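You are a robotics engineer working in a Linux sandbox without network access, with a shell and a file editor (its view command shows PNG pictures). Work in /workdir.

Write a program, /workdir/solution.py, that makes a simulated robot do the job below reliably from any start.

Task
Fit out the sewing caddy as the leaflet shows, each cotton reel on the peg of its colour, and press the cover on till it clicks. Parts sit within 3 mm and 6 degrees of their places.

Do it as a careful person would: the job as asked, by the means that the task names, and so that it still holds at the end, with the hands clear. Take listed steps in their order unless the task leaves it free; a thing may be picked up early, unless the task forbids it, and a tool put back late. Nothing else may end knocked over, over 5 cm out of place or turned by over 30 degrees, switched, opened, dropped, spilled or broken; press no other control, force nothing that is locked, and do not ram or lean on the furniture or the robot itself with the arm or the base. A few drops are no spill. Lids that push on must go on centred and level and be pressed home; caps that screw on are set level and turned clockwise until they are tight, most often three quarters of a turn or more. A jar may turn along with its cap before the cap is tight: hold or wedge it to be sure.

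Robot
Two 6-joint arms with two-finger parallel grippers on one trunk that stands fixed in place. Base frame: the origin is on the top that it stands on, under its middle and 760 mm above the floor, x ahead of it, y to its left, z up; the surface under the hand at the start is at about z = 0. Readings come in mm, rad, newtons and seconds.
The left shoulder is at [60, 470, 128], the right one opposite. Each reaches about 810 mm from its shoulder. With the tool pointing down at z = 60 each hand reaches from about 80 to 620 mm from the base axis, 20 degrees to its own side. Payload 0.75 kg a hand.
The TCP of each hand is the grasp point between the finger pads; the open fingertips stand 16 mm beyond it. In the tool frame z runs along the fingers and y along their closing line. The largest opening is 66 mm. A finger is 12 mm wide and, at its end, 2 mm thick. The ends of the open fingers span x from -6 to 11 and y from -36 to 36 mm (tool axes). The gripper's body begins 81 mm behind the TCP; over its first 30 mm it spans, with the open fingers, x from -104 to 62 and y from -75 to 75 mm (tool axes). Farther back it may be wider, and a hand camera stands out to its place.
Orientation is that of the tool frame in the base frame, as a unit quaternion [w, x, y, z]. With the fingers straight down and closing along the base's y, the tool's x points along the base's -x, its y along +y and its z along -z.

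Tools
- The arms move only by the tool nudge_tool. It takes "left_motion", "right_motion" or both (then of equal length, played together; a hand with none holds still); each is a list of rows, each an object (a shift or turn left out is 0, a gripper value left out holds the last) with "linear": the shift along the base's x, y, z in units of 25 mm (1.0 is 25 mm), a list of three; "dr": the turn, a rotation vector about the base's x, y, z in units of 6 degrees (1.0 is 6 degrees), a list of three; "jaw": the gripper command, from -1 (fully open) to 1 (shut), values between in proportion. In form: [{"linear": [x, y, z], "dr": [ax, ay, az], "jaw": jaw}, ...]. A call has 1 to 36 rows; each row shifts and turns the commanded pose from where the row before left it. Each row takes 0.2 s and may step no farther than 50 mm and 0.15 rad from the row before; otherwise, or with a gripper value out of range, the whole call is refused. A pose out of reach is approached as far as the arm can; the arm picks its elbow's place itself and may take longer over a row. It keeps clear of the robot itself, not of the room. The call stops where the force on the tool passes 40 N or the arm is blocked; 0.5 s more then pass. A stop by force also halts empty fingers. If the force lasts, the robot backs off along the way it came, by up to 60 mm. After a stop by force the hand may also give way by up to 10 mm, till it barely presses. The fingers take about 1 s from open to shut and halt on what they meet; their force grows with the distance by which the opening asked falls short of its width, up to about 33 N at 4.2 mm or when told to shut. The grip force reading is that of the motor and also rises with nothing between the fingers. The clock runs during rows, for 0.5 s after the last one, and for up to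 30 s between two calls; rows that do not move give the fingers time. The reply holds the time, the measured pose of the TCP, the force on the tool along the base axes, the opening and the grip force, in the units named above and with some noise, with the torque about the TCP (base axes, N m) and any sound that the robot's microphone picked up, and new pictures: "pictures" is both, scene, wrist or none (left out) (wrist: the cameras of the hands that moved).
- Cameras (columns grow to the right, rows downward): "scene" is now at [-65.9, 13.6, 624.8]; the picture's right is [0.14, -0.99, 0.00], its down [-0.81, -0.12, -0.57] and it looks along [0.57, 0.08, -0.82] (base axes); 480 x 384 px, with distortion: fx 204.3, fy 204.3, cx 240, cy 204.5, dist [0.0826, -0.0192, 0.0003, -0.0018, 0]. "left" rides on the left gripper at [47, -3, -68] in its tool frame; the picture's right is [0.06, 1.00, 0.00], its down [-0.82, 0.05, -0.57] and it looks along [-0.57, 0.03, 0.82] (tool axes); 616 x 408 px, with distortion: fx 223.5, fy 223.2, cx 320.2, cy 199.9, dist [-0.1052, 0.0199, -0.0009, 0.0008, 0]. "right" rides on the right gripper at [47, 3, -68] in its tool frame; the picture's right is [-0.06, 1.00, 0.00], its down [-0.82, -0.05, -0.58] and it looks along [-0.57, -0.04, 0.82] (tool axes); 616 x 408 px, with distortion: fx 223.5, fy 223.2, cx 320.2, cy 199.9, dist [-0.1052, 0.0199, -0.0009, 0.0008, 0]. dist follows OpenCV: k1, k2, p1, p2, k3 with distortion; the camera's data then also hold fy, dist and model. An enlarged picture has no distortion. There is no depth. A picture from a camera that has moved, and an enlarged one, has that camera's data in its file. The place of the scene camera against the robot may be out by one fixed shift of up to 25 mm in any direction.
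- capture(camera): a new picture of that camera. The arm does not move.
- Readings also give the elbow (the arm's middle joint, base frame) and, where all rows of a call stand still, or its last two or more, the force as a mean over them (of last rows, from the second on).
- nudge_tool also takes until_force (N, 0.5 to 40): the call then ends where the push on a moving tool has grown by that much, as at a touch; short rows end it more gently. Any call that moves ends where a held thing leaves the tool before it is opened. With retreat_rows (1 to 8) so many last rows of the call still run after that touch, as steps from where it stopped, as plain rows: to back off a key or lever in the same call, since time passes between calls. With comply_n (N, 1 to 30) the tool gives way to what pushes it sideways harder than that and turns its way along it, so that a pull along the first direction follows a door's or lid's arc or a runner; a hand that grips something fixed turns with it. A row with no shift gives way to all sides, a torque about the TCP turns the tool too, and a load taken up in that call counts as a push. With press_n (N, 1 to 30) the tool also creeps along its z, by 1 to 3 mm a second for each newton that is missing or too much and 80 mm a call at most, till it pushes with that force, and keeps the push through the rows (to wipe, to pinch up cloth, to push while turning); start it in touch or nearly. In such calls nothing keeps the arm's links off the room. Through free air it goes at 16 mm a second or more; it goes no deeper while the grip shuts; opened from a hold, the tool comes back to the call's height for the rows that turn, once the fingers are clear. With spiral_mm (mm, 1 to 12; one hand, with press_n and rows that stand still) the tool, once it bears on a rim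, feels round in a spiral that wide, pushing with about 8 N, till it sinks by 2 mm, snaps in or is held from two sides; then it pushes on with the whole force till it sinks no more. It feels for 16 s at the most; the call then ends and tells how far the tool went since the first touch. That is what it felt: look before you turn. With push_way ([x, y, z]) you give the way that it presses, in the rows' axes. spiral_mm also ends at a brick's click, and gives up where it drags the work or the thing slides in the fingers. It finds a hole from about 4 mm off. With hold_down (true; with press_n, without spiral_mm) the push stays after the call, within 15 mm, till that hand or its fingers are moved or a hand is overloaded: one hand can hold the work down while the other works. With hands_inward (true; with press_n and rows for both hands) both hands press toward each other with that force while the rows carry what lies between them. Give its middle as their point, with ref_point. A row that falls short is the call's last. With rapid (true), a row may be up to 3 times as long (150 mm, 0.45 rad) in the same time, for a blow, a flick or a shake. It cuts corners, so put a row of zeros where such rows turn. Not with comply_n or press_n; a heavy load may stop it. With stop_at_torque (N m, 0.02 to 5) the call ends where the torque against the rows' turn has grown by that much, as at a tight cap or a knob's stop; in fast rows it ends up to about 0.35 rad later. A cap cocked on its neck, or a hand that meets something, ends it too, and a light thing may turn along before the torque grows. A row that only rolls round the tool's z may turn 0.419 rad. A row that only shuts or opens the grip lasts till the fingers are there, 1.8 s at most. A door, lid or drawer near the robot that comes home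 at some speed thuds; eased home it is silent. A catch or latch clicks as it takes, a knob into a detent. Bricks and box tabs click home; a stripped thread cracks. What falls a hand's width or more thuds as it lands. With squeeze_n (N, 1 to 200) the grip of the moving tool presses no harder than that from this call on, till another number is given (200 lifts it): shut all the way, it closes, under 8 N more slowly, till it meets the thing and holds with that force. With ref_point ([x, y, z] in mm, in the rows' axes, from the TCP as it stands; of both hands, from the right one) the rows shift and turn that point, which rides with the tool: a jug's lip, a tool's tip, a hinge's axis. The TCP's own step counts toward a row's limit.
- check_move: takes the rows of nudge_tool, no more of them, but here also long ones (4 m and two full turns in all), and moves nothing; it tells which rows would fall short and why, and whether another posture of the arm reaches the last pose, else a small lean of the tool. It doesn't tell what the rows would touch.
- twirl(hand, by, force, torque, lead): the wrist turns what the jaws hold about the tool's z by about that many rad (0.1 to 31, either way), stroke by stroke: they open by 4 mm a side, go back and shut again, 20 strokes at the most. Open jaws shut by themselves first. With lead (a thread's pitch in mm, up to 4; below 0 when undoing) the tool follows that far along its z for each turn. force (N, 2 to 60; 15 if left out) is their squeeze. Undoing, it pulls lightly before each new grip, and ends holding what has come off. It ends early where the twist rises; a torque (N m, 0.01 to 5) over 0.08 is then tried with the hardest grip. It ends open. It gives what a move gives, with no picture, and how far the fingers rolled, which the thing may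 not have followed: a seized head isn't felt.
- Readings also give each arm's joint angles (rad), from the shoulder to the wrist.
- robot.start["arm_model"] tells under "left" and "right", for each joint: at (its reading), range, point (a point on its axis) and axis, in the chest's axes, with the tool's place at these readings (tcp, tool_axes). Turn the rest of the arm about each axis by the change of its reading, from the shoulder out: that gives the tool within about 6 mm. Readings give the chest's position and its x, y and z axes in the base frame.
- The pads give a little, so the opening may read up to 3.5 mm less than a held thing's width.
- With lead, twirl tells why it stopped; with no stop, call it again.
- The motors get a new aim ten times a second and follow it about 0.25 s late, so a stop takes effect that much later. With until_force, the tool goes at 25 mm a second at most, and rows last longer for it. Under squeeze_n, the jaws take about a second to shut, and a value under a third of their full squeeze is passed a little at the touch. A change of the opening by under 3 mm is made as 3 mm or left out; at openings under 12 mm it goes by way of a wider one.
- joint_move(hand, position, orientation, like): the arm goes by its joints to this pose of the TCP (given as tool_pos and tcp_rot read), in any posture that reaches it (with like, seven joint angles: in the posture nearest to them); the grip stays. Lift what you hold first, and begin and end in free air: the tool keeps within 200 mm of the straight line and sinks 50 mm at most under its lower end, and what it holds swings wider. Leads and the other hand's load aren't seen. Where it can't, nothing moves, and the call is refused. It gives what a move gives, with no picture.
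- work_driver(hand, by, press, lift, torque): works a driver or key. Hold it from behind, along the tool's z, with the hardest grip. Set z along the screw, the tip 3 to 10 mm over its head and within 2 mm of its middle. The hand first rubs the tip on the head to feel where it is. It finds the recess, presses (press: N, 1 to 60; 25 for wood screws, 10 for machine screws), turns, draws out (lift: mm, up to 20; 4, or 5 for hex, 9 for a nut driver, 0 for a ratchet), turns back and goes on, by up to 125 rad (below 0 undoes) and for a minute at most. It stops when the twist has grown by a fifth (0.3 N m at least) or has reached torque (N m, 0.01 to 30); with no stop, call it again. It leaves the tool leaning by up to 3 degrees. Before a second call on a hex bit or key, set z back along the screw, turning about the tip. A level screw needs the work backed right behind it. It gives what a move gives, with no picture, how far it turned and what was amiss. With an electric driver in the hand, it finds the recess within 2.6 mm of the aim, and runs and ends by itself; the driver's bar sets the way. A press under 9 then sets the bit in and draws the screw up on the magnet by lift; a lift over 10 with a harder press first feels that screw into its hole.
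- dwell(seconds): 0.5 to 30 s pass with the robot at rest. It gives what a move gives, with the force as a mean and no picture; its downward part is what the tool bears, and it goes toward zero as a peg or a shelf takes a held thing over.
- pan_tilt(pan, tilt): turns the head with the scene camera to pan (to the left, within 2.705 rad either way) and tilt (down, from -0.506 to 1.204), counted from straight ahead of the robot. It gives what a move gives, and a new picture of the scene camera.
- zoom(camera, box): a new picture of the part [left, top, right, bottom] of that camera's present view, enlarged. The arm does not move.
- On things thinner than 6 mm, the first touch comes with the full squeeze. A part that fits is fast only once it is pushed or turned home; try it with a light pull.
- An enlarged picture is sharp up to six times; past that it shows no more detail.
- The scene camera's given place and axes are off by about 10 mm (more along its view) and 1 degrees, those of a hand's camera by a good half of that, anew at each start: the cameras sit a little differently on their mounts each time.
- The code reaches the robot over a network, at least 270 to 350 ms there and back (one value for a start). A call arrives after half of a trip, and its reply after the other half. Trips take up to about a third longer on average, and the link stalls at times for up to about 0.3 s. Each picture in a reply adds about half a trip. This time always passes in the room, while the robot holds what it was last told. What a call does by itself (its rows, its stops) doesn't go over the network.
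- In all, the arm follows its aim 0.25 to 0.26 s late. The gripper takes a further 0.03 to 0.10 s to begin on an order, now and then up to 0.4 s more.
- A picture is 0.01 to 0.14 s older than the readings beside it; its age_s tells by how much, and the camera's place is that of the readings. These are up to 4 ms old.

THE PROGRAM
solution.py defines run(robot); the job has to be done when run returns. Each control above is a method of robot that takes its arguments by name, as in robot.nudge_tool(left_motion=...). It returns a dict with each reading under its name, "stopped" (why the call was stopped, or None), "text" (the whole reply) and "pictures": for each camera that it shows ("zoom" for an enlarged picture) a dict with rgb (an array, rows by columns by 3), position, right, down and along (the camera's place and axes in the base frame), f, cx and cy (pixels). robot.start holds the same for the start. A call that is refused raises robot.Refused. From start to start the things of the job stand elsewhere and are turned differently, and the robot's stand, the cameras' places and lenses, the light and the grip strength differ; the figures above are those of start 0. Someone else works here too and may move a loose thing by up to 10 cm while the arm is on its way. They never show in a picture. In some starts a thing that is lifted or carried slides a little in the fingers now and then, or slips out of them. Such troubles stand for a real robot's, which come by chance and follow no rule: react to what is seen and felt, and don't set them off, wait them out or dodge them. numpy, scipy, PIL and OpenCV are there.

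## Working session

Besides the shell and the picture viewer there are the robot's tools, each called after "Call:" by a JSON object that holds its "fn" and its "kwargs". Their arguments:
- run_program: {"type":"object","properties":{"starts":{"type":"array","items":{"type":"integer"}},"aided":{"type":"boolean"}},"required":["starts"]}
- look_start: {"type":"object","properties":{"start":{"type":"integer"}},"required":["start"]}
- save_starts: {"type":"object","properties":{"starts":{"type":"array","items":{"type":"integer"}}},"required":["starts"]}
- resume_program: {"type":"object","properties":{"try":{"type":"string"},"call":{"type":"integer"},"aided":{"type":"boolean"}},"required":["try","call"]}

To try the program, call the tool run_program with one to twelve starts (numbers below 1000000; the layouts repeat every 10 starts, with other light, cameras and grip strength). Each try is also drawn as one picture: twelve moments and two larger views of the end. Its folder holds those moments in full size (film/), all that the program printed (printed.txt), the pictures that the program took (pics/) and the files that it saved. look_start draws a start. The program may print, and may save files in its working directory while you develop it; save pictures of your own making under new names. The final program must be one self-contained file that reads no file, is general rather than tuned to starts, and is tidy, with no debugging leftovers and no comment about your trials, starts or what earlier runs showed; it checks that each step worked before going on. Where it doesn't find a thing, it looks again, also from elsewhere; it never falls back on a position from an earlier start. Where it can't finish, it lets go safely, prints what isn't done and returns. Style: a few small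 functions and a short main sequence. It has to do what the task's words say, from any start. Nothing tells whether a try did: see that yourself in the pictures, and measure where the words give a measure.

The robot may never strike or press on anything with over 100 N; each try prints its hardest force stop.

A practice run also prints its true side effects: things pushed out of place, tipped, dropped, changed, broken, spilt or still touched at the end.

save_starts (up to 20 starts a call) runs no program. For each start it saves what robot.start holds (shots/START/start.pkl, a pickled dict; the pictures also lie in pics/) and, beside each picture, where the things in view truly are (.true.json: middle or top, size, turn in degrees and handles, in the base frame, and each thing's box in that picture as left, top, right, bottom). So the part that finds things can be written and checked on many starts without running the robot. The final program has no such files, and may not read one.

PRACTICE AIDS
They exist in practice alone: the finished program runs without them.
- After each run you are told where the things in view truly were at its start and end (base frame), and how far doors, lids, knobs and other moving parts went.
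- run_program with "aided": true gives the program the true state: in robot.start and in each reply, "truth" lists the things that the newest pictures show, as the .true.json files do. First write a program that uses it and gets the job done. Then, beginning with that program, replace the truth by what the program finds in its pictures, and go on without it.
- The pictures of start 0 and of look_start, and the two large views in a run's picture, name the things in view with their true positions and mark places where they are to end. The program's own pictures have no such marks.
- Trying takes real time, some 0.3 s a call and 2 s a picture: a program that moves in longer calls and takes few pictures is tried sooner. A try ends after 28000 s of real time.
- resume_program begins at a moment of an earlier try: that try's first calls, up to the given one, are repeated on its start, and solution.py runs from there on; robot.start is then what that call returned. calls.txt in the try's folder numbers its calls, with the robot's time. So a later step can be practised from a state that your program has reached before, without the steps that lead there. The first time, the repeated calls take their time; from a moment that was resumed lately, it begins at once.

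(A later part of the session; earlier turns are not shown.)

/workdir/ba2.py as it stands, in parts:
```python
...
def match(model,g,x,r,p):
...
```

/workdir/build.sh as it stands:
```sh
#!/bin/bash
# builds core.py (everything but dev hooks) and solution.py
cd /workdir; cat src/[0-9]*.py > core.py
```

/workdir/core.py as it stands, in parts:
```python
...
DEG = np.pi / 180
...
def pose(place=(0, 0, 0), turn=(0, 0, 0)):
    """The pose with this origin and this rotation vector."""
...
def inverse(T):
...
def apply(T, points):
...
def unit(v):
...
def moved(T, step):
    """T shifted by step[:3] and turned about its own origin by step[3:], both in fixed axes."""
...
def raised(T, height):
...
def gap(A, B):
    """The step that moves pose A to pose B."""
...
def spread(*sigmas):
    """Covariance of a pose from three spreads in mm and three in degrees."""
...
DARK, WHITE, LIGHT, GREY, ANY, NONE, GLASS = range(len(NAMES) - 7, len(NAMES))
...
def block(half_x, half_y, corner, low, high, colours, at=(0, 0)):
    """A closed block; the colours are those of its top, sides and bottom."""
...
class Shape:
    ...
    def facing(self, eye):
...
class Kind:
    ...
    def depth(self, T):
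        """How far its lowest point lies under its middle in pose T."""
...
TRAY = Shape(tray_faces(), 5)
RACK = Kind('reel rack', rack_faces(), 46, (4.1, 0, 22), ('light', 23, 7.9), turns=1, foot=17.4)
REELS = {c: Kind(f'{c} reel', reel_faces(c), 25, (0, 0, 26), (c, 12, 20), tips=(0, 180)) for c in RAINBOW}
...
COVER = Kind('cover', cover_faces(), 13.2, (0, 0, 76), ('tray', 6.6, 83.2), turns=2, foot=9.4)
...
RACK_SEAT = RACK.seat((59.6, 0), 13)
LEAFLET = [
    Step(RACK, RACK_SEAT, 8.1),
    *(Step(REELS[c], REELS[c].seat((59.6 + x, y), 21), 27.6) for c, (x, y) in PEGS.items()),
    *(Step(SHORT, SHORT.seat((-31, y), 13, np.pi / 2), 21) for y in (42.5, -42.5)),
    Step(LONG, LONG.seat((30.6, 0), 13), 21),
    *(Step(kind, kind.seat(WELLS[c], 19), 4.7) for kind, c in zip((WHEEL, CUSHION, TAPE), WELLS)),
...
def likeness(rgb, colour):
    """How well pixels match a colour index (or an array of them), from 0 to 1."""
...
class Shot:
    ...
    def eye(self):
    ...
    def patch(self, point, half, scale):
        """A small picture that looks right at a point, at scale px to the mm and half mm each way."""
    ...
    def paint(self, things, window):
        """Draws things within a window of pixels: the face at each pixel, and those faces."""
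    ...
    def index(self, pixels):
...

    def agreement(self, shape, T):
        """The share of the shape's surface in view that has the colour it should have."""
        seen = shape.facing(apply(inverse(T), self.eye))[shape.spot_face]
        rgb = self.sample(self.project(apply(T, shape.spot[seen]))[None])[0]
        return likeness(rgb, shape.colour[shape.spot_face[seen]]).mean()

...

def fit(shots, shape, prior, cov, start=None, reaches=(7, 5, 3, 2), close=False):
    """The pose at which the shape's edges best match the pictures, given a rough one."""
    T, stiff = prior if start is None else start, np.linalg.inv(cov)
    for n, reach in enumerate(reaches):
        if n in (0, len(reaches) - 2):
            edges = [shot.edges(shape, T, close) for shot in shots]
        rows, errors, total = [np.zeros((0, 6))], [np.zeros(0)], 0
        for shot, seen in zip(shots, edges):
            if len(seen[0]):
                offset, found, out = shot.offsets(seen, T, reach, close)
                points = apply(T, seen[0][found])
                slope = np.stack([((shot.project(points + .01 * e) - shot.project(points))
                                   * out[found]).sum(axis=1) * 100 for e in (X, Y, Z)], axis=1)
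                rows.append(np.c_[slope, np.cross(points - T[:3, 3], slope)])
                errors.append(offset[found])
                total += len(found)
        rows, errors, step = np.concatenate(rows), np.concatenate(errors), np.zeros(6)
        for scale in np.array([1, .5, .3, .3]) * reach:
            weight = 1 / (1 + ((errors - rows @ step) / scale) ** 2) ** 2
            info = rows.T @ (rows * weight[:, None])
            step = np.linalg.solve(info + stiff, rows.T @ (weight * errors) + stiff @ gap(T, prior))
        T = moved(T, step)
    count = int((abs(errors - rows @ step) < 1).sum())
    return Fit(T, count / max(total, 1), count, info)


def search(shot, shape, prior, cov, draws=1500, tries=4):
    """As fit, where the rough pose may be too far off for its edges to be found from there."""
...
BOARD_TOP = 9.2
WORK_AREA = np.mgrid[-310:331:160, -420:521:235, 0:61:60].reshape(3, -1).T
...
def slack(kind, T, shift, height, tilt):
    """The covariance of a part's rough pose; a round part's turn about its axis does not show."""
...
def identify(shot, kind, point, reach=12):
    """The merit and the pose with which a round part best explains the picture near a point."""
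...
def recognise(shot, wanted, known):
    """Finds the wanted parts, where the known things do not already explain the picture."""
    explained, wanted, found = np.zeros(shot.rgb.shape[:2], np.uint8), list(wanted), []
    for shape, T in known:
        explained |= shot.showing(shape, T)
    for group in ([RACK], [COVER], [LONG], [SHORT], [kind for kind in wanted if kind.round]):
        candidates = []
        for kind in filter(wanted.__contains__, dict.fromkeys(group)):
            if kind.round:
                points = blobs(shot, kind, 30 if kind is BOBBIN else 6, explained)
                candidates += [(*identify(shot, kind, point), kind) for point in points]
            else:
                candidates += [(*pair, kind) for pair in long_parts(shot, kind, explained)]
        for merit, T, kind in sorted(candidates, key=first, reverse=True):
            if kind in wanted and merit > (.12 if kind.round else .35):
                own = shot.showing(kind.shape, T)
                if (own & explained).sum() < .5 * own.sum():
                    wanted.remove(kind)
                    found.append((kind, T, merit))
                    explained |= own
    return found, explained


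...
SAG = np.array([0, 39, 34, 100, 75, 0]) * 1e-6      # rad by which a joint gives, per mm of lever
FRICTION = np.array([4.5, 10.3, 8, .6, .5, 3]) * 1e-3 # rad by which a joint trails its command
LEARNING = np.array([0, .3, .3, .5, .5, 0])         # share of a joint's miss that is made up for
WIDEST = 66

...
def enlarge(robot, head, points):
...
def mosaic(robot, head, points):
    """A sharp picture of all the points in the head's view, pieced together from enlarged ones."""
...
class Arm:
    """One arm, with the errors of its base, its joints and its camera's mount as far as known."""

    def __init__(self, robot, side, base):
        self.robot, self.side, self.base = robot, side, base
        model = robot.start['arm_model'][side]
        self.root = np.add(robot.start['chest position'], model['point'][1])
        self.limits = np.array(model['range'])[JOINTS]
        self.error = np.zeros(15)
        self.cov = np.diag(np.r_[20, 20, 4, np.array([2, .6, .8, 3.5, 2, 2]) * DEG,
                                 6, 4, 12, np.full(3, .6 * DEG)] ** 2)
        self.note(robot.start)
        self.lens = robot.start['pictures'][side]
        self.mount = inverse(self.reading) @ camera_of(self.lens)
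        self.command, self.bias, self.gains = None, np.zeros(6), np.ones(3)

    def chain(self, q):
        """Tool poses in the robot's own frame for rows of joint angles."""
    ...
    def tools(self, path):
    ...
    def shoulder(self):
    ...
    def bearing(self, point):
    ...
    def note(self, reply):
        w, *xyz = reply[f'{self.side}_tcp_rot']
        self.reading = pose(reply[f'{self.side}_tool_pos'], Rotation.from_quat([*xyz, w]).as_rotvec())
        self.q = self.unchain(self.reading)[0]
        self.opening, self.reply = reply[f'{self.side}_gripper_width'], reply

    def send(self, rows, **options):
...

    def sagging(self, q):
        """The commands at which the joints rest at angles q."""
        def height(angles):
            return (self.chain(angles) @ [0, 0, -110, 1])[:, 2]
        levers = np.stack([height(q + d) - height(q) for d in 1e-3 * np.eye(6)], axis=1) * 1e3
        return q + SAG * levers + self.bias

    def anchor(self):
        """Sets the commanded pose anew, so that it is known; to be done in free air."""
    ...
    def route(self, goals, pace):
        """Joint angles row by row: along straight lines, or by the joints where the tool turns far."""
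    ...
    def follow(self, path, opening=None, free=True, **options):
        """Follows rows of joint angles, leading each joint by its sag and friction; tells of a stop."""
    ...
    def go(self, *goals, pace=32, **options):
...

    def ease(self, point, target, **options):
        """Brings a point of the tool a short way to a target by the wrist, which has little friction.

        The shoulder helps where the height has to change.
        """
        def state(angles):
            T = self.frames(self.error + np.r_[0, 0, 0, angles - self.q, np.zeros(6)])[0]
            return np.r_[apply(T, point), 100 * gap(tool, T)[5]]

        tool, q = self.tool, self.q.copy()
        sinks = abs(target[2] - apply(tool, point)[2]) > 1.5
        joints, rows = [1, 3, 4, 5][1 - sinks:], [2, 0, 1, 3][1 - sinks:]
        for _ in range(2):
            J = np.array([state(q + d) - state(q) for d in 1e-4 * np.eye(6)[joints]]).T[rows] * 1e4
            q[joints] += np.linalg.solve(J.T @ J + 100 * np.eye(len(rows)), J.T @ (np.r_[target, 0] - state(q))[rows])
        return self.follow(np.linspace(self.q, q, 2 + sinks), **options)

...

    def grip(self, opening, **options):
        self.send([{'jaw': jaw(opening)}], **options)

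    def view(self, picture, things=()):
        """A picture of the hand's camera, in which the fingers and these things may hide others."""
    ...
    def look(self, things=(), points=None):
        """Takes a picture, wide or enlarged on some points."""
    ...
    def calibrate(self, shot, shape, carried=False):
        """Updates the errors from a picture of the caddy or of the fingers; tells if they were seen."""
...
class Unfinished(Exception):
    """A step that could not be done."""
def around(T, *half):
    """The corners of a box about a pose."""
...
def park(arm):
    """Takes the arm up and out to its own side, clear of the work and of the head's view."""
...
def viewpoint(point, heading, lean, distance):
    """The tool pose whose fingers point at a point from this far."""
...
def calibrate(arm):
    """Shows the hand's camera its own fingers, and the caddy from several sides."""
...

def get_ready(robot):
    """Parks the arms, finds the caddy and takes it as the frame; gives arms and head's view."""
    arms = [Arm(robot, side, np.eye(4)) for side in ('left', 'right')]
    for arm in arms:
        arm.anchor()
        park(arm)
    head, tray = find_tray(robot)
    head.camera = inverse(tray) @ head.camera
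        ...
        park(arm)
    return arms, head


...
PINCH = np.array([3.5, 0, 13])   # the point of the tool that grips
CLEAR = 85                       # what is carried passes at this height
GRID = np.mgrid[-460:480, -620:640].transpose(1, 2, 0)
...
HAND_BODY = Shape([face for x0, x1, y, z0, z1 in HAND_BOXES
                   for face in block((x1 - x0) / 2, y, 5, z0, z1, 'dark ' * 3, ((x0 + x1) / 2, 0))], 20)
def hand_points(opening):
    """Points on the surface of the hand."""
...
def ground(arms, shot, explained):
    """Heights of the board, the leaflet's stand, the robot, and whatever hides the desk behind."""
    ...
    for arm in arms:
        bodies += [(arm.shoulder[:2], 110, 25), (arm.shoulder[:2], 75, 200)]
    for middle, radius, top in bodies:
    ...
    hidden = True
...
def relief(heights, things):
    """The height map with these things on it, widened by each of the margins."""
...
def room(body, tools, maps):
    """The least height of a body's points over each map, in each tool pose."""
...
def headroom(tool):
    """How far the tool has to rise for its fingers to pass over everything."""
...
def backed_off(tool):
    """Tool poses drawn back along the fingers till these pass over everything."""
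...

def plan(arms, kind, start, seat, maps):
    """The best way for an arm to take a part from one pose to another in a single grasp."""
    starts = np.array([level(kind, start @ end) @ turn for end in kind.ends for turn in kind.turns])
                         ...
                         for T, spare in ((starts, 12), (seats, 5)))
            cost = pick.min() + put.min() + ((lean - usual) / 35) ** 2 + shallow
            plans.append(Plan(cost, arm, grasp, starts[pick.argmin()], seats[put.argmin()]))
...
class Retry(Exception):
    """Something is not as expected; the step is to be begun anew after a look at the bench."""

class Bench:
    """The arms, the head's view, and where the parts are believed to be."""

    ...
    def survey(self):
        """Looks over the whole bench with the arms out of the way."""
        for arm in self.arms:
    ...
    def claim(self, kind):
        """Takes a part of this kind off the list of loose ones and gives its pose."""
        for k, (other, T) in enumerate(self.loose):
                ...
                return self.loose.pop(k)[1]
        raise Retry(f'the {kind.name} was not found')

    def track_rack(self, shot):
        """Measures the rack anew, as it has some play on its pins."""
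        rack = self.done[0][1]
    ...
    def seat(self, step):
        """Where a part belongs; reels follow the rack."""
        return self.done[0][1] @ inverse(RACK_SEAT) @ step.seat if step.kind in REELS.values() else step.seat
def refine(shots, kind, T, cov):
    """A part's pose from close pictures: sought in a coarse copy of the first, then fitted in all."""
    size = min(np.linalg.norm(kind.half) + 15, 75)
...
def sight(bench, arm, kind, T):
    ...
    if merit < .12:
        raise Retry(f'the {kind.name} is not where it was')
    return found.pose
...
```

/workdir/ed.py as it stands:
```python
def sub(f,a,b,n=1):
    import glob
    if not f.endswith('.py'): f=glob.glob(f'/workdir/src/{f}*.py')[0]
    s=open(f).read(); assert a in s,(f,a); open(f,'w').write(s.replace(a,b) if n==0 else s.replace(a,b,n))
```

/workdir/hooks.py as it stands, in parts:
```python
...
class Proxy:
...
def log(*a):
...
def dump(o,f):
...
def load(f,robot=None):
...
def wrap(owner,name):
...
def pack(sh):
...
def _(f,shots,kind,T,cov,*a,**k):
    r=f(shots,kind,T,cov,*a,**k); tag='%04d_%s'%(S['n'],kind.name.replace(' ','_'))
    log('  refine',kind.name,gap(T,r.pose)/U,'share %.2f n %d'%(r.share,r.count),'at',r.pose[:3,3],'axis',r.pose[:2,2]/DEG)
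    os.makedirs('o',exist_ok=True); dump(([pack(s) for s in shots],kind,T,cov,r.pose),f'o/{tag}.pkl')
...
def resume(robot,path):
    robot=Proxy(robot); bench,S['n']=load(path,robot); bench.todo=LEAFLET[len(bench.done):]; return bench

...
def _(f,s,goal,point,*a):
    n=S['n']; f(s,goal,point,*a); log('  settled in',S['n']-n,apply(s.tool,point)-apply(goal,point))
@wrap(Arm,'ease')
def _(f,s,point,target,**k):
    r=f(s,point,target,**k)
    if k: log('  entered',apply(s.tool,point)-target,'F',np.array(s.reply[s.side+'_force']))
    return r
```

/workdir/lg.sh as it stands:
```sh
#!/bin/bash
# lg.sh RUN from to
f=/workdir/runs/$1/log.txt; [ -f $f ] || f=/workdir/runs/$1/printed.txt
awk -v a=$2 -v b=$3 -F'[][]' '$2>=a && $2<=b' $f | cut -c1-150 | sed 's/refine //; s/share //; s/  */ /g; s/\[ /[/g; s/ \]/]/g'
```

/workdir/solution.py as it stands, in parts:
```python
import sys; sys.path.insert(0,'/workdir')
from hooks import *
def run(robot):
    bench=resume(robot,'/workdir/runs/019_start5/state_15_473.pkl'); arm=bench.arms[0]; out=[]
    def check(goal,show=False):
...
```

```bash
cd /workdir; export OMP_NUM_THREADS=1 OPENBLAS_NUM_THREADS=1; grep -h "grip 0.0" runs/019_start5/printed.txt runs/019_start0/printed.txt | awk '{print $5,$6}' | sort | uniq -c | sort -k2 -n | head -8 | tr '\n' ';'
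python - <<'E'
from ed import sub
# ---- vision: agreement by pixels, with blockers
s=open('src/30_vision.py').read(); a=s.index('    def agreement'); b=s.index('def fit(')
s=s[:a]+'''    def matching(self, shape, T):
        """A mask of the pixels at which the shape should show, and how well their colours agree."""
        canvas, _, _, colours = self.paint([(shape, T)] + self.blockers, (0, self.size))
        mask = (canvas >= 0) & (canvas < shape.facing(apply(inverse(T), self.eye)).sum())
        if not mask.any():
            return mask, np.zeros(1)
        return mask, likeness(self.rgb[mask], np.minimum(colours[canvas[mask]], ANY))

    def agreement(self, shape, T):
        return self.matching(shape, T)[1].mean()

    def showing(self, shape, T):
        """A mask of the pixels that the shape explains."""
        mask, like = self.matching(shape, T)
        mask[mask] = like > .3
        return cv2.dilate(np.uint8(mask), np.ones((5, 5)))


'''+s[b:]
open('src/30_vision.py','w').write(s)
# ---- arm
s=open('src/40_arm.py').read(); a=s.index('    def ease'); b=s.index('    def grip')
s=s[:a]+'''    def ease(self, goal, point, **options):
        """Brings a point of the tool a short way to its place in the goal, and the tool to its heading.

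        This is done by the wrist, which has little friction; the shoulder helps to change the height.
        """
        def miss(angles):
            T = self.tools(angles)[0]
            return np.r_[apply(goal, point) - apply(T, point), 100 * gap(T, goal)[5]]

        q = self.q.copy()
        sinks = abs(miss(q)[2]) > 1.5
        joints, rows = [1, 3, 4, 5][1 - sinks:], [2, 0, 1, 3][1 - sinks:]
        for _ in range(2):
            J = np.array([miss(q) - miss(q + d) for d in 1e-4 * np.eye(6)[joints]]).T[rows] * 1e4
            q[joints] += np.linalg.solve(J.T @ J + 100 * np.eye(len(rows)), J.T @ miss(q)[rows])
        return self.follow(np.linspace(self.q, q, 2 + sinks), **options)

    def settle(self, goal, point, within, span=0):
        """Brings a point of the tool, and a span each side of it, to the goal; tells if it is near."""
        for attempt in range(9):
            miss = apply(goal, point) - apply(self.tool, point)
            across = np.hypot(np.linalg.norm(miss[:2]), span * gap(self.tool, goal)[5] / 2)
            near = np.linalg.norm(miss) < 3.5
            if across < within and abs(miss[2]) < 1.5 or attempt == 8 or attempt > 2 and not near:
                return near
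            if attempt < 2 and not near:
                self.go(goal, pace=8)
            else:
                self.ease(goal, point)

    def press(self, force):
        """Pushes straight down with about this force, and eases off again."""
        q = self.q
        self.follow(np.linspace(q, q - GIVE * self.levers(q[None])[0] * force, 7), free=False)
        self.follow(np.array([self.q, self.q]), free=False)

'''+s[b:]
open('src/40_arm.py','w').write(s)
sub('40','''    def sagging(self, q):
        """The commands at which the joints rest at angles q."""
        def height(angles):
            return (self.chain(angles) @ [0, 0, -110, 1])[:, 2]
        levers = np.stack([height(q + d) - height(q) for d in 1e-3 * np.eye(6)], axis=1) * 1e3
        return q + SAG * levers + self.bias
''','''    def levers(self, q, along=0):
        """By how many mm a point on the tool's z rises for each rad of each joint."""
        def height(angles):
            return (self.chain(angles) @ [0, 0, along, 1])[:, 2]
        return np.stack([height(q + d) - height(q) for d in 1e-3 * np.eye(6)], axis=1) * 1e3

    def sagging(self, q):
        """The commands at which the joints rest at angles q."""
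        return q + SAG * self.levers(q, -110) + self.bias
''')
sub('40','FRICTION =','GIVE = np.array([4, 4, 4, 15, 15, 15]) * 1e-6       # the same for each N that the tool pushes with\nFRICTION =')
sub('40',"self.opening, self.reply = reply[f'{self.side}_gripper_width'], reply","self.opening, self.reply = reply[f'{self.side}_gripper_width'], reply\n        self.heard += reply.get('heard', '')")
sub('40',"        self.note(robot.start)\n","        self.heard = ''\n        self.note(robot.start)\n")
# ---- plan
sub('55',"(arm.shoulder[:2], 75, 200)","(arm.shoulder[:2], 100, 200)")
sub('55','''def plan(arms, kind, start, seat, maps):
    """The best way for an arm to take a part from one pose to another in a single grasp."""''','''def plan(arms, kind, start, seat, maps, failed=()):
    """The best way for an arm to take a part from one pose to another, unlike the grips that failed."""''')
sub('55',"            cost = pick.min()","            for tool in failed:\n                pick += 3 * (np.linalg.norm((starts @ grasp - tool)[:, :3, :3], axis=(1, 2)) < .5)\n            cost = pick.min()")
E
cat > src/60_bench.py <<'E'
# ---------------------------------------------------------------- keeping track of the parts

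class Retry(Exception):
    """Something is not as expected; the step is to be begun anew after a look at the bench."""


class Bench:
    """The arms, the head's view, and where the parts are believed to be."""

    def __init__(self, robot):
        self.robot, self.head, self.heights = robot, None, None
        self.arms = [Arm(robot, side) for side in ('left', 'right')]
        self.done, self.loose = [], []      # kinds and poses of the parts
        self.failed, self.vacant = [], []   # grips that failed, and places where the part was not

    @property
    def todo(self):
        return LEAFLET[len(self.done):]

    def things(self):
        """Shapes and poses of the tray and of all parts but the one being handled."""
        return [(TRAY, np.eye(4))] + [(kind.shape, T) for kind, T in self.done + self.loose]

    def maps(self):
        return relief(self.heights, self.things())

    def follow_tray(self, shot):
        """Corrects the head's pose from one of its pictures, as the tray has some play in its jig."""
        found = fit([shot], TRAY, np.eye(4), spread(1.5, 1.5, .01, .01, .01, .5))
        if found.share > .5 and found.count > 60:
            self.head.camera = shot.camera = inverse(found.pose) @ shot.camera

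    def follow_rack(self, shot):
        """Measures the rack anew, as it has some play on its pins."""
        rack = self.done[0][1]
        shot.blockers = [thing for thing in shot.blockers if thing[1] is not rack]
        found = fit([shot], RACK.shape, RACK_SEAT, spread(1, 1, .2, .1, .1, .5), rack, (4, 3, 2, 2))
        if found.share > .5 and found.count > 50:
            self.done[0] = RACK, found.pose

    def seat(self, step):
        """Where a part belongs; reels follow the rack."""
        return self.done[0][1] @ inverse(RACK_SEAT) @ step.seat if step.kind in REELS.values() else step.seat

    def survey(self):
        """Looks over the whole bench with the arms out of the way."""
        for arm in self.arms:
            park(arm)
        shot, self.loose = mosaic(self.robot, self.head, WORK_AREA), []
        self.loose, explained = recognise(shot, [step.kind for step in self.todo], self.things() + self.vacant)
        self.heights = ground(self.arms, shot, explained)

    def sweep(self, kind):
        """Seeks a part that the head does not see with the hands' cameras, from place after place."""
        maps = self.maps()
        for x, y in OUTLOOKS:
            arm = self.arms[y < -100]
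            park(self.arms[y >= -100])
            travel(arm, viewpoint((x, y, 0), arm.bearing((x, y, 0)), -10 * DEG, 190), maps, opening=WIDEST)
            shot = arm.look(points=around(pose((x, y, 0)), 110, 110, 30))
            for _, T in recognise(shot, [kind], self.things() + self.vacant)[0]:
                return T
        self.vacant = []
        raise Retry(f'the {kind.name} was not found')

    def claim(self, kind):
        """Takes a part of this kind off the list of loose ones and gives its pose."""
        for k, (other, _) in enumerate(self.loose):
            if other is kind:
                return self.loose.pop(k)[1]
        return self.sweep(kind)


def refine(shots, kind, T, cov):
    """A part's pose from close pictures: sought in a coarse copy of the first, then fitted in all."""
    size = min(np.linalg.norm(kind.half) + 15, 75)
    rough = search(shots[0].patch(T[:3, 3], size, 1.8), kind.shape, T, cov, 800, 2)
    near, far = (fit(shots, kind.shape, T, cov, start, (7, 5, 4, 3, 3), close=True) for start in (T, rough.pose))
    return far if far.count * far.share > 1.1 * near.count * near.share else near


def confirm(shot, kind, T, cov):
    """The pose of a part that should be near pose T in a close picture; None if it is not there."""
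    found = refine([shot], kind, T, cov)
    return found.pose if found.share * shot.agreement(kind.shape, found.pose) > .2 else None


def sight(bench, arm, kind, T):
    """The pose of a loose part that was last seen at pose T, from the hand's camera."""
    shot = arm.look(bench.things(), around(T, *kind.half + 22))
    if kind.round:
        merit, rough = identify(shot, kind, apply(T, kind.mark[2]), 14)
        cov = slack(kind, rough, 2, 2, .5 if rough[2, 2] > .998 else 4)
        found = refine([shot], kind, rough, cov).pose if merit > .12 else None
    else:
        found = confirm(shot, kind, T, spread(4, 4, 2, 1, 1, 2))
    if found is None:
        bench.vacant.append((kind.shape, T))
        raise Retry(f'the {kind.name} is not where it was')
    return found


def in_hand(arm, kind, held, shots):
    """The pose of the held part in the tool's frame, measured anew; it may have slid."""
    tool = arm.tool
    lever = np.cross(np.eye(3), held[:3, 3] - PINCH).T
    J = np.block([[tool[:3, :3], tool[:3, :3] @ lever], [np.zeros((3, 3)), tool[:3, :3]]])
    found = refine(shots, kind, tool @ held, J @ spread(2, .7, 2, 1, 5, 1.5) @ J.T)
    if found.share < .5 and kind is not COVER:
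        found = max(found, refine(shots, kind, tool @ held, J @ spread(5, .7, 5, 2, 15, 3) @ J.T),
                    key=lambda other: other.count * other.share)
    return inverse(tool) @ found.pose


E
cat > src/70_handle.py <<'E'
# ---------------------------------------------------------------- handling the parts

def travel(arm, goal, maps, load=np.zeros((0, 3)), **options):
    """Goes to a pose by as small a detour, up and toward the shoulder, as keeps clear of all."""
    def detour(T, size):
        inward = (arm.shoulder - T[:3, 3]) * [1, 1, 0]
        return pose(size * Z + unit(inward) * np.clip(np.linalg.norm(inward) - 380, 0, size)) @ T

    def risk(path):
        return np.maximum(10 - room(body, arm.tools(path), maps[:1]), 0).sum() + .3 * len(path)

    body = np.r_[hand_points(max(arm.opening, options.get('opening', 0))), load]
    paths = [arm.route([detour(arm.tool, size), detour(goal, size), goal], 32) for size in (30, 60, 120)]
    if arm.follow(min([arm.route([goal], 32), *paths], key=risk), **options):
        raise Retry('the arm was stopped on its way')


def lift(arm, kind, held):
    """Raises the held part till it passes over everything."""
    T = arm.tool @ held
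    arm.go(raised(arm.tool, max(CLEAR - T[2, 3] + kind.depth(T), 0)), pace=16)


def holds(arm, kind):
    return max(kind.width - 7, EMPTY) < arm.opening < kind.width + 3


def check_grip(arm, kind):
    if not holds(arm, kind):
        raise Retry(f'the {kind.name} is not in the fingers')


def approach(bench, kind, T, seat):
    """Brings a hand near a part and looks at it; gives the plan for the pose seen from there."""
    maps = bench.maps()
    way = plan(bench.arms, kind, T, seat, maps, bench.failed)
    for _ in range(3):
        if not np.isfinite(way.cost):
            break
        arm = way.arm
        park(bench.arms[arm is bench.arms[0]])
        travel(arm, backed_off(way.start @ way.grasp), maps, opening=min(kind.width + 12, WIDEST))
        T = sight(bench, arm, kind, T)
        way = plan([arm], kind, T, seat, maps, bench.failed)
        if np.linalg.norm(gap(arm.tool, backed_off(way.start @ way.grasp)) * [1, 1, 1, 60, 60, 60]) < 25:
            break
    return way


def pick(bench, kind, way):
    """Lowers the hand round the part, with a last look at it, grips it and lifts it."""
    arm, goal = way.arm, way.start @ way.grasp
    arm.go(raised(goal, headroom(goal)), raised(goal, 25))
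    shot = arm.look(bench.things(), around(way.start, *kind.half + 10))
    T = confirm(shot, kind, way.start, slack(kind, way.start, 1.5, 1.5, 1))
    if T is None:
        raise Retry(f'the {kind.name} has been moved')
    goal = pose(T[:3, 3] - way.start[:3, 3]) @ goal
    bench.failed.append(goal)
    if arm.go(raised(goal, 12), goal, pace=12) or not arm.settle(goal, PINCH, 1.2):
        raise Retry(f'the hand does not get round the {kind.name}')
    arm.grip(0)
    if not holds(arm, kind):
        arm.grip(min(kind.width + 12, WIDEST))
        raise Retry(f'the {kind.name} could not be gripped')
    bench.failed.pop()
    bench.load = kind, way
    lift(arm, kind, inverse(way.grasp))
    check_grip(arm, kind)


def look_at_seat(bench, arm, kind, held):
    """Calibrates the arm on the caddy and measures the held part in the same view."""
    check_grip(arm, kind)
    things = bench.things()
    wide = arm.look([*things[1:], (kind.shape, arm.tool @ held)])
    arm.calibrate(wide, TRAY)
    box = around(arm.tool @ held, *kind.half + 8)
    shots = [wide, arm.look(things, box)]
    wide.camera = shots[1].camera
    if kind in REELS.values():
        bench.follow_rack(wide)
    wide.blockers = shots[1].blockers
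    if not kind.round:
        shots.append(enlarge(bench.robot, bench.head, box))
        shots[2].blockers = [*wide.blockers, (HAND_BODY, arm.tool), (kind.shape, arm.tool @ held)]
        if kind is not COVER:
            bench.follow_tray(shots[2])
        shots[2].blockers.pop()
    return in_hand(arm, kind, held, shots)


def misfit(kind, T, seat):
    """By how much a part is off its seat: mm across, mm in height, and degrees."""
    step = gap(seat, T)
    turn = np.arccos(min(T[:3, 2] @ seat[:3, 2], 1)) if kind.round else np.linalg.norm(step[3:])
    return np.array([np.linalg.norm(step[:2]), step[2], turn / DEG])


def carry(bench, kind, way):
    """Takes the held part to above its place."""
    above = raised(way.seat, CLEAR - way.seat[2, 3] + kind.depth(way.seat))
    travel(way.arm, above @ way.grasp, bench.maps(), apply(inverse(way.grasp), kind.shape.quads[::3, 0]))


def insert(bench, step, way):
    """Steers the held part into its seat; tells whether it went in."""
    arm, kind, held = way.arm, step.kind, inverse(way.grasp)
    foot, spin = -kind.half[2] * Z, inverse(bench.seat(step)) @ way.seat

    def tool_at(height):
        return raised(bench.seat(step) @ spin, height) @ inverse(held)

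    def height():
        return (arm.tool @ held)[2, 3] - way.seat[2, 3]

    held = look_at_seat(bench, arm, kind, held)
    for _ in range(6 if kind.round else 15):
        arm.go(tool_at(step.depth + 6), pace=16)
        held = look_at_seat(bench, arm, kind, held)
        arm.settle(tool_at(step.depth + 3), apply(held, foot), .6, 0 if kind.round else kind.half[1])
        arm.ease(tool_at(max(step.depth - 9, -2)), apply(held, foot), free=False)
        if height() < step.depth - 2.5:
            arm.go(tool_at(-4), pace=8, free=False)
            held = look_at_seat(bench, arm, kind, held)
            if (misfit(kind, arm.tool @ held, tool_at(0) @ held) < (4, 3 + (kind is COVER), 7)).all():
                return True
        arm.go(raised(arm.tool, step.depth + 6 - height()), pace=8, free=False)
    return False


def press_home(arm):
    """Presses ever harder till the latches are heard."""
    for force in (26, 32, 38, 38):
        arm.press(force)
        if 'snap' in arm.heard or 'click' in arm.heard:
            return
    raise Unfinished('the cover did not click')


def let_go(bench, arm, kind, seat):
    """Opens the fingers, takes them away, and gives the pose in which the part stays."""
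    arm.grip(kind.width + 5)
    bench.load = None
    arm.go(raised(arm.tool, headroom(arm.tool)), pace=16)
    shot = arm.look(bench.things(), around(seat, *kind.half + 15))
    T = confirm(shot, kind, seat, slack(kind, seat, 1.5, 2, 2))
    if T is None:
        raise Retry(f'the {kind.name} did not stay where it was put')
    return T


def lay_down(bench, kind, way):
    """Sets the held part down where the plan says, and lists it as loose again."""
    carry(bench, kind, way)
    way.arm.go(raised(way.seat @ way.grasp, -2), pace=12, free=False)
    bench.loose.insert(0, (kind, let_go(bench, way.arm, kind, way.seat)))


def stopover(bench, kind, T, seat):
    """A pose on the free part of the board from which the part can be taken to its seat."""
    maps = bench.maps()
    free = np.uint8(abs(maps[-1] - BOARD_TOP) < 1) * (GRID[..., 0] < 150) * (GRID[..., 1] > 0)
    spot = GRID[np.unravel_index(cv2.distanceTransform(free, cv2.DIST_L2, 3).argmax(), free.shape)]
    shift = np.r_[spot, BOARD_TOP + kind.depth(T)] - T[:3, 3]
    stops = [moved(T, np.r_[shift, 0, 0, turn * DEG]) for turn in range(0, 360, 45)]
    return min(stops, key=lambda stop: plan(bench.arms, kind, T, stop, maps).cost
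               + plan(bench.arms, kind, stop, seat, maps).cost)


def stand_clear(bench):
    """Sets down whatever is still held, where it was taken from, and raises the hands."""
    if bench.load:
        (kind, way), bench.load = bench.load, None
        if way.arm.opening > EMPTY and way.arm.reply[f'{way.arm.side}_grasp_force'] > 5:
            if kind is not COVER:
                lift(way.arm, kind, inverse(way.grasp))
                carry(bench, kind, way._replace(seat=way.start))
                way.arm.go(way.start @ way.grasp, pace=8, free=False)
            way.arm.grip(kind.width + 10)
    for arm in bench.arms:
        if arm.tool[2, 3] < 200:
            arm.go(raised(arm.tool, headroom(arm.tool)), pace=16, free=False)
            arm.anchor()
        park(arm)


E
cat > src/90_main.py <<'E'
# ---------------------------------------------------------------- the job

def fit_part(bench, step):
    """Brings a part a stage nearer to its seat, as a rule right into it."""
    kind, seat = step.kind, bench.seat(step)
    way = approach(bench, kind, bench.claim(kind), seat)
    if not np.isfinite(way.cost):
        way = approach(bench, kind, way.start, stopover(bench, kind, way.start, seat))
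        if not np.isfinite(way.cost):
            raise Retry(f'the {kind.name} cannot be gripped')
        pick(bench, kind, way)
        return lay_down(bench, kind, way)
    if kind is COVER:
        pass
    pick(bench, kind, way)
    carry(bench, kind, way)
    if not insert(bench, step, way):
        raise Retry(f'the {kind.name} does not go in')
    if kind is COVER:
        press_home(way.arm)
    T = let_go(bench, way.arm, kind, way.seat)
    seated = (misfit(kind, T, way.seat) < (4, 4, 6)).all()
    (bench.done if seated else bench.loose).append((kind, T))


def complete(bench, step):
    """Tries a step of the leaflet until it is done, with a new look at the bench after each trouble."""
    bench.failed, bench.vacant, trouble = [], [], 'it does not sit right'
    for _ in range(7):
        try:
            fit_part(bench, step)
        except Retry as retry:
            trouble = retry
            stand_clear(bench)
            bench.survey()
        if step is not (bench.todo or [None])[0]:
            return
    raise Unfinished(trouble)


def run(robot):
    bench = Bench(robot)
    try:
        bench.head = get_ready(robot, bench.arms)
        bench.survey()
        for step in LEAFLET:
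            complete(bench, step)
    except (Unfinished, robot.Refused) as trouble:
        print(f'Stopped: {trouble}. Not fitted:', ', '.join(step.kind.name for step in bench.todo))
    stand_clear(bench)
E
python - <<'E'
from ed import sub
sub('60',"        self.robot, self.head, self.heights = robot, None, None\n","        self.robot, self.head, self.heights, self.load = robot, None, None, None\n")
sub('40',"def __init__(self, robot, side, base):\n        self.robot, self.side, self.base = robot, side, base","def __init__(self, robot, side):\n        self.robot, self.side, self.base = robot, side, np.eye(4)")
sub('40',"WIDEST = 66","WIDEST, EMPTY = 66, .9   # the opening of the open fingers, and the most that empty shut ones read")
sub('50','''def get_ready(robot):
    """Parks the arms, finds the caddy and takes it as the frame; gives arms and head's view."""
    arms = [Arm(robot, side, np.eye(4)) for side in ('left', 'right')]
''','''def get_ready(robot, arms):
    """Parks the arms, finds the caddy and takes it as the frame; gives the head's view."""
''')
sub('50',"    return arms, head","    return head")
sub('35',"found.append((kind, T, merit))","found.append((kind, T))")
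sub('35',"TILTS =","OUTLOOKS = ((0, 0), (0, 230), (170, 230), (170, 400), (0, 400), (-170, 180), (170, 0), (-120, -60),\n            (100, -250), (-80, -250))\nTILTS =")
# hooks
s=open('hooks.py').read()
s=s.replace("bench,S['n']=load(path,robot); bench.todo=LEAFLET[len(bench.done):]; return bench","bench,S['n']=load(path,robot); return bench")
s=s.replace("n=S['n']; f(s,goal,point,*a); log('  settled in',S['n']-n,apply(s.tool,point)-apply(goal,point))","n=S['n']; r=f(s,goal,point,*a); log('  settled in',S['n']-n,apply(s.tool,point)-apply(goal,point),'yaw %.1f'%(gap(goal,s.tool)[5]/DEG),'' if r else 'FAILED'); return r")
s=s.replace("""def _(f,s,point,target,**k):
    r=f(s,point,target,**k)
    if k: log('  entered',apply(s.tool,point)-target,""","""def _(f,s,goal,point,**k):
    r=f(s,goal,point,**k)
    if k: log('  entered',apply(s.tool,point)-apply(goal,point),""")
s=s.replace("'axis',r.pose[:2,2]/DEG)","'axis',r.pose[:2,2]/DEG,'agree %.2f'%shots[-1].agreement(kind.shape,r.pose),sys._getframe(2).f_code.co_name+'<'+sys._getframe(3).f_code.co_name)")
s+='''
def _init(s,*a): Exception.__init__(s,*a); log('RETRY',*a)
Retry.__init__=_init
@wrap(core,'recognise')
def _(f,shot,wanted,known):
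    r=f(shot,wanted,known); left=list(wanted)
    for k,T in r[0]: left.remove(k)
    log('  survey missing',[k.name for k in left],'found',[(k.name,*T[:3,3].round().astype(int).tolist(),int(np.degrees(np.arccos(np.clip(T[2,2],-1,1))))) for k,T in r[0]])
    cv2.imwrite('survey_%04d.jpg'%S['n'],np.uint8(np.clip(shot.rgb[...,::-1],0,255))); dump((pack(shot),wanted,known),'survey_%04d.pkl'%S['n'])
    return r
@wrap(Arm,'press')
def _(f,s,force): f(s,force); log('  pressed',force,s.tool[:3,3])
def main(robot,path=None):
    if path is None: core.run(Proxy(robot))
    else:
        bench=resume(robot,path)
        try:
            for step in bench.todo: core.complete(bench,step)
        except Unfinished as e: print('stopped',e)
        stand_clear(bench)
    dump(MOVES,'moves.pkl'); log('END t=%.0f'%S['clock'])
'''
open('hooks.py','w').write(s)
open('solution.py','w').write("import sys; sys.path.insert(0,'/workdir')\nimport hooks\ndef run(robot): hooks.main(robot)\n")
E
rm -f verbose; ./build.sh; python -c "import hooks"; python -m pyflakes core.py 2>/dev/null | head
```

```text
      3 0.0 F26;      1 1.9 F32;      1 1.9 F34;      2 2.0 F33;      1 2.2 F33;      1 2.2 F34;      2 13.5 F33;      2 13.7 F33;
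```

```bash
cd /workdir; export OMP_NUM_THREADS=1 OPENBLAS_NUM_THREADS=1; python - <<'E'
from ed import sub
sub('90',"    if kind is COVER:\n        pass\n","")
sub('90',"    way = approach(bench, kind, bench.claim(kind), seat)\n","    start = bench.claim(kind)\n    if kind is COVER:\n        rehearse(bench, start, seat)\n    way = approach(bench, kind, start, seat)\n")
sub('70',"def press_home(arm):",'''def rehearse(bench, start, seat):
    """Calibrates the arm in the posture in which it will set the cover on, as that hides the caddy."""
    maps = bench.maps()
    way = plan(bench.arms, COVER, start, seat, maps)
    park(bench.arms[way.arm is bench.arms[0]])
    for height in (60, 15):
        travel(way.arm, raised(way.seat @ way.grasp, height), maps, opening=WIDEST)
        way.arm.calibrate(way.arm.look(bench.things()[1:]), TRAY)


def press_home(arm):''')
E
./build.sh; python -c "import hooks"
```

```text
(no output)
```

Call:
{"fn": "run_program", "kwargs": {"starts": [30,31]}}

```text
start 30: the program ran to its end; ended at 1100 s after 687 calls; force stops 0; side effects: none; picture: runs/025_start30/film.png
truly, at the start (base frame, mm): reel rack middle [458.0, 15.0, 35.0], turned -90.0 degrees; red cotton reel middle [442.0, 192.0, 29.0], turned -90.0 degrees; orange cotton reel middle [507.0, 223.0, 29.0], turned 43.0 degrees; yellow cotton reel middle [375.0, 192.0, 29.0], turned -90.0 degrees; green cotton reel middle [481.0, 375.0, 12.0], turned -177.0 degrees; blue cotton reel middle [103.0, 253.0, 20.0], turned 7.0 degrees; purple cotton reel middle [442.0, 252.0, 29.0], turned -90.0 degrees; long divider middle [510.0, 15.0, 27.0], turned -90.0 degrees; short divider middle [540.0, 90.0, 27.0], turned -90.0 degrees; short divider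 middle [540.0, -60.0, 27.0], turned -90.0 degrees; needle wheel middle [391.0, 382.0, 9.0], turned -170.0 degrees; tape measure middle [245.0, 192.0, 18.0], turned -90.0 degrees; pin cushion middle [366.0, 247.0, 25.0], turned 162.0 degrees; brass thimble middle [245.0, 252.0, 20.0], turned -90.0 degrees; white bobbin middle [235.0, 411.0, 6.0], turned -21.0 degrees; white bobbin middle [306.0, 228.0, 15.0], turned 15.0 degrees
truly, at the end (base frame, mm): reel rack middle [372.0, 15.0, 31.0], turned -90.0 degrees; red cotton reel middle [376.0, 114.0, 41.0], turned -105.0 degrees; orange cotton reel middle [376.0, 74.0, 41.0], turned 13.0 degrees; yellow cotton reel middle [376.0, 34.0, 41.0], turned -104.0 degrees; green cotton reel middle [376.0, -6.0, 41.0], turned 69.0 degrees; blue cotton reel middle [376.0, -46.0, 41.0], turned 6.0 degrees; purple cotton reel middle [376.0, -86.0, 41.0], turned -152.0 degrees; long divider middle [342.0, 15.0, 31.0], turned -90.0 degrees; short divider middle [282.0, -28.0, 31.0], turned 0.0 degrees; short divider middle [282.0, 58.0, 31.0], turned 180.0 degrees; needle wheel middle [263.0, 98.0, 28.0], turned 159.0 degrees; tape measure middle [262.0, -72.0, 28.0], turned -91.0 degrees; pin cushion middle [263.0, 14.0, 35.0], turned 57.0 degrees; brass thimble middle [315.0, 99.0, 30.0], turned -105.0 degrees; white bobbin middle [314.0, -70.0, 25.0], turned 54.0 degrees; white bobbin middle [314.0, -71.0, 48.0], turned 0.0 degrees

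start 31: the program ran to its end; ended at 969 s after 604 calls; force stops 0; side effects: none; picture: runs/025_start31/film.png
truly, at the start (base frame, mm): reel rack middle [408.0, 15.0, 35.0], turned -90.0 degrees; red cotton reel middle [392.0, 192.0, 29.0], turned -90.0 degrees; orange cotton reel middle [482.0, 212.0, 29.0], turned 153.0 degrees; yellow cotton reel middle [325.0, 192.0, 29.0], turned -90.0 degrees; green cotton reel middle [401.0, 330.0, 29.0], turned -116.0 degrees; blue cotton reel middle [325.0, 410.0, 20.0], turned 87.0 degrees; purple cotton reel middle [388.0, 267.0, 29.0], turned 32.0 degrees; long divider middle [460.0, 15.0, 27.0], turned -90.0 degrees; short divider middle [490.0, 90.0, 27.0], turned -90.0 degrees; short divider middle [490.0, -60.0, 27.0], turned -90.0 degrees; needle wheel middle [216.0, 337.0, 18.0], turned -78.0 degrees; tape measure middle [195.0, 192.0, 18.0], turned -90.0 degrees; pin cushion middle [325.0, 252.0, 25.0], turned -90.0 degrees; brass thimble middle [197.0, 266.0, 20.0], turned 128.0 degrees; white bobbin middle [110.0, 221.0, 6.0], turned -19.0 degrees; white bobbin middle [238.0, 242.0, 15.0], turned 40.0 degrees
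truly, at the end (base frame, mm): reel rack middle [323.0, 14.0, 31.0], turned -90.0 degrees; red cotton reel middle [326.0, 113.0, 41.0], turned -89.0 degrees; orange cotton reel middle [327.0, 73.0, 41.0], turned 107.0 degrees; yellow cotton reel middle [327.0, 34.0, 41.0], turned -120.0 degrees; green cotton reel middle [327.0, -7.0, 41.0], turned -177.0 degrees; blue cotton reel middle [327.0, -47.0, 41.0], turned 28.0 degrees; purple cotton reel middle [328.0, -87.0, 41.0], turned -12.0 degrees; long divider middle [293.0, 13.0, 31.0], turned -90.0 degrees; short divider middle [232.0, -29.0, 31.0], turned 0.0 degrees; short divider middle [232.0, 57.0, 31.0], turned 180.0 degrees; needle wheel middle [213.0, 99.0, 28.0], turned -78.0 degrees; tape measure middle [213.0, -71.0, 28.0], turned -165.0 degrees; pin cushion middle [212.0, 13.0, 35.0], turned -179.0 degrees; brass thimble middle [265.0, 98.0, 30.0], turned 127.0 degrees; white bobbin middle [264.0, -70.0, 25.0], turned 26.0 degrees; white bobbin middle [265.0, -71.0, 48.0], turned 10.0 degrees
```

```bash
cd /workdir; cat > sm.py <<'E'
"""sm.py RUN... : one line per step"""
import sys,re,glob
for pat in sys.argv[1:]:
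  for run in sorted(glob.glob(f'runs/{pat}*')):
    out=[]; cur=None
    for l in open(run+'/log.txt'):
        n=int(re.match(r'\[(\d+)',l)[1]) if l[0]=='[' else 0
        if '== step' in l:
            m=re.search(r'step (\d+) (.*) t=',l); cur=[f'{m[1]}{m[2].split()[0][:4]}@{n}',0,[]]; out.append(cur)
        elif cur is None:
            if 'missing []' not in l and any(k in l for k in('missing','STOP','SOUND','False')): out.append(['pre',0,[l.split('found')[0].strip()]])
        elif 'entered' in l: cur[1]+=1
        elif any(k in l for k in('RETRY','STOPPED','SOUND','FAILED')): cur[2].append(l.strip()[:130])
        elif 'missing' in l and 'missing []' not in l: cur[2].append(l.split('found')[0].strip())
        elif 'END' in l: cur[2].append(l.strip())
    print(run[5:],' '.join(c[0]+(f'x{c[1]}' if c[1]>1 else '')+(' {'+'; '.join(c[2])+'}' if c[2] else '') for c in out if c[1]!=1 or c[2]), open(run+'/printed.txt').read().strip()[-300:])
E
python sm.py 025; ./lg.sh 025_start31 520 620 | grep -v settled
```

```text
025_start30 pre {[63]   survey missing ['cover']} 0reel@63x2 11pin@367x2 19cove@584 {[586]   survey missing ['cover']; [588]   survey missing ['cover']; [590]   survey missing ['cover']; [592]   survey missing ['cover']; [594]   survey missing ['cover']; [596]   survey missing ['cover']; [598]   survey missing ['cover']; [600]   survey missing ['cover']; [607] STOPPED nudge_tool stopped in row 10 (right hand): the arm was blocked (hand on the other arm); the commanded pose is now th; [607] RETRY the arm was stopped on its way} 19cove@648 {[680] SOUND 'snap'; [687] END t=1100} 
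025_start31 4gree@157x2 8shor@273x2 12tape@377x4 19cove@564 {[597] SOUND 'snap'; [604] END t=969} 
[520] bobbin [0.3 0.3 -1. -0.1 -0.2 -0.] 0.80 n 113 at [2.3 -84.7 24.] axis [-0.2 0.1] agree 0.93 confirm<let_go
[520] == step 17 bobbin t=824
[520] plan l0.1 -45/15>-75/15 at [-1.6 177.3 14.3] tilt 0
[522] bobbin [0.5 -0.6 -1.2 -1. -0.3 -0.] 0.80 n 120 at [-1.4 176.8 13.8] axis [0.2 -1.7] agree 1.00 sight<approach
[522] plan l0.3 -60/18>-75/20 at [-1.4 176.8 13.8] tilt 2
[524] bobbin [-0.2 0.1 0.3 -1.8 -0.3 -0.] 0.90 n 137 at [-1.6 176.8 14.1] axis [-0.1 0.1] agree 1.00 confirm<pick
[526] grip 0.0 -> 18.8 F33 moved [1.6 0.6 0.4]
[530] bobbin [-0.7 1.5 0.8 -1.9 0.3 0.8] 0.81 n 246 at [1.3 -83.4 94.2] axis [0.1 1.9] agree 0.93 in_hand<look_at_seat
[533] bobbin [0. 0. 0. 0. 0. 0.5] 0.79 n 243 at [4.7 -86.2 72.1] axis [-0.1 0.2] agree 0.93 in_hand<look_at_seat
[535] entered [-0.5 -0.1 -0.] F [-0.9 1.6 -1.5]
[538] bobbin [0. 0. 0. -0.2 -0.2 0.3] 0.71 n 213 at [2.7 -85.8 36.] axis [-0.1 0.1] agree 0.94 in_hand<look_at_seat
[539] grip 25.0 -> 24.6 F0 moved [-0. 1.2 -0.1]
[541] bobbin [0.6 -0.7 -0.9 -0.3 0.2 -0.] 0.70 n 103 at [2.6 -85.7 36.1] axis [0.2 0.3] agree 0.95 confirm<let_go
[541] == step 18 bobbin t=857
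[541] plan l0.0 -45/20>-75/20 at [-23.8 227.3 14.6] tilt 0
[543] bobbin [0.2 -0.2 -0.3 -0.1 -0.1 -0.] 0.81 n 123 at [-23.7 227. 14.1] axis [-0.1 0.1] agree 1.00 sight<approach
[543] plan l0.1 -45/15>-75/15 at [-23.7 227. 14.1] tilt 0
[545] bobbin [-0.2 0.3 0.5 -0.1 0. -0.] 0.88 n 133 at [-23.9 227.3 14.6] axis [-0.1 0.2] agree 1.00 confirm<pick
[549] grip 0.0 -> 19.2 F33 moved [0.3 -0.1 0.1]
[553] bobbin [-0.2 -0.2 0.1 0. -0.8 -0.2] 0.81 n 250 at [1.4 -86.8 91.9] axis [-0.8 0.1] agree 0.93 in_hand<look_at_seat
[556] bobbin [-0. -0. -0. -0. 0. -0.3] 0.79 n 239 at [2.2 -84.8 70.1] axis [0.1 -0.1] agree 0.93 in_hand<look_at_seat
[558] entered [0. 0.4 3.3] F [-3.4 9.4 -1.2]
[561] bobbin [0. 0.1 0.1 -0. -0.1 0.3] 0.71 n 206 at [3. -85.6 47.9] axis [-0.1 0.2] agree 0.91 in_hand<look_at_seat
[562] grip 25.0 -> 25.2 F0 moved [-0. 0.9 0.2]
[564] bobbin [0.8 -0.7 -1.3 -0.1 0.2 -0.] 0.73 n 105 at [2.8 -85.7 47.7] axis [0.2 0.1] agree 0.93 confirm<let_go
[564] == step 19 cover t=894
[564] plan r0.1 -0/15>90/15 at [68.7 -257.1 50.2] tilt 0
[569] plan r0.1 -0/15>90/15 at [68.7 -257.1 50.2] tilt 0
[571] cover [-1.3 0.4 2.3 -0.5 0.6 -0.1] 0.69 n 120 at [67.4 -256.7 52.6] axis [0.7 0.6] agree 0.85 confirm<sight
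[571] plan r0.1 -0/14>90/15 at [67.4 -256.7 52.6] tilt 1
[573] cover [-0.1 -0.3 0.2 -0.1 0.1 0.] 0.66 n 115 at [67.3 -257. 52.8] axis [0.8 0.7] agree 0.87 confirm<pick
[576] grip 0.0 -> 13.6 F33 moved [-0.2 -0.5 0.]
[579] calib False [0. 0. 0. 0. 0. 0.]
[581] cover [-0.4 0.6 0.5 0.5 0.4 0.] 0.33 n 160 at [-1.5 -1.3 125.6] axis [0.2 0.1] agree 0.38 in_hand<look_at_seat
[583] calib False [0. 0. 0. 0. 0. 0.]
[585] cover [0.1 0.8 -1. 0.6 -0.1 0.2] 0.38 n 185 at [0.8 1. 79.] axis [-0.2 -0.5] agree 0.38 in_hand<look_at_seat
[592] entered [0.4 0.1 0.7] F [0. -2.3 -2.6]
[594] calib False [0. 0. 0. 0. 0. 0.]
[596] cover [-0.3 0.1 -0.5 -0. 0.5 -0.2] 0.45 n 204 at [0. 0.8 64.8] axis [0.3 -0.5] agree 0.38 in_hand<look_at_seat
[597] SOUND 'snap'
[598] pressed 26 [0.5 -0.8 112.3]
[599] grip 18.2 -> 18.4 F0 moved [-0.2 1.5 0.4]
[601] cover [-0.1 -1.2 1.2 0. 0.1 -0.2] 0.66 n 93 at [-0.1 -1.2 65.4] axis [0.1 -0.] agree 0.89 confirm<let_go
[604] END t=969
```

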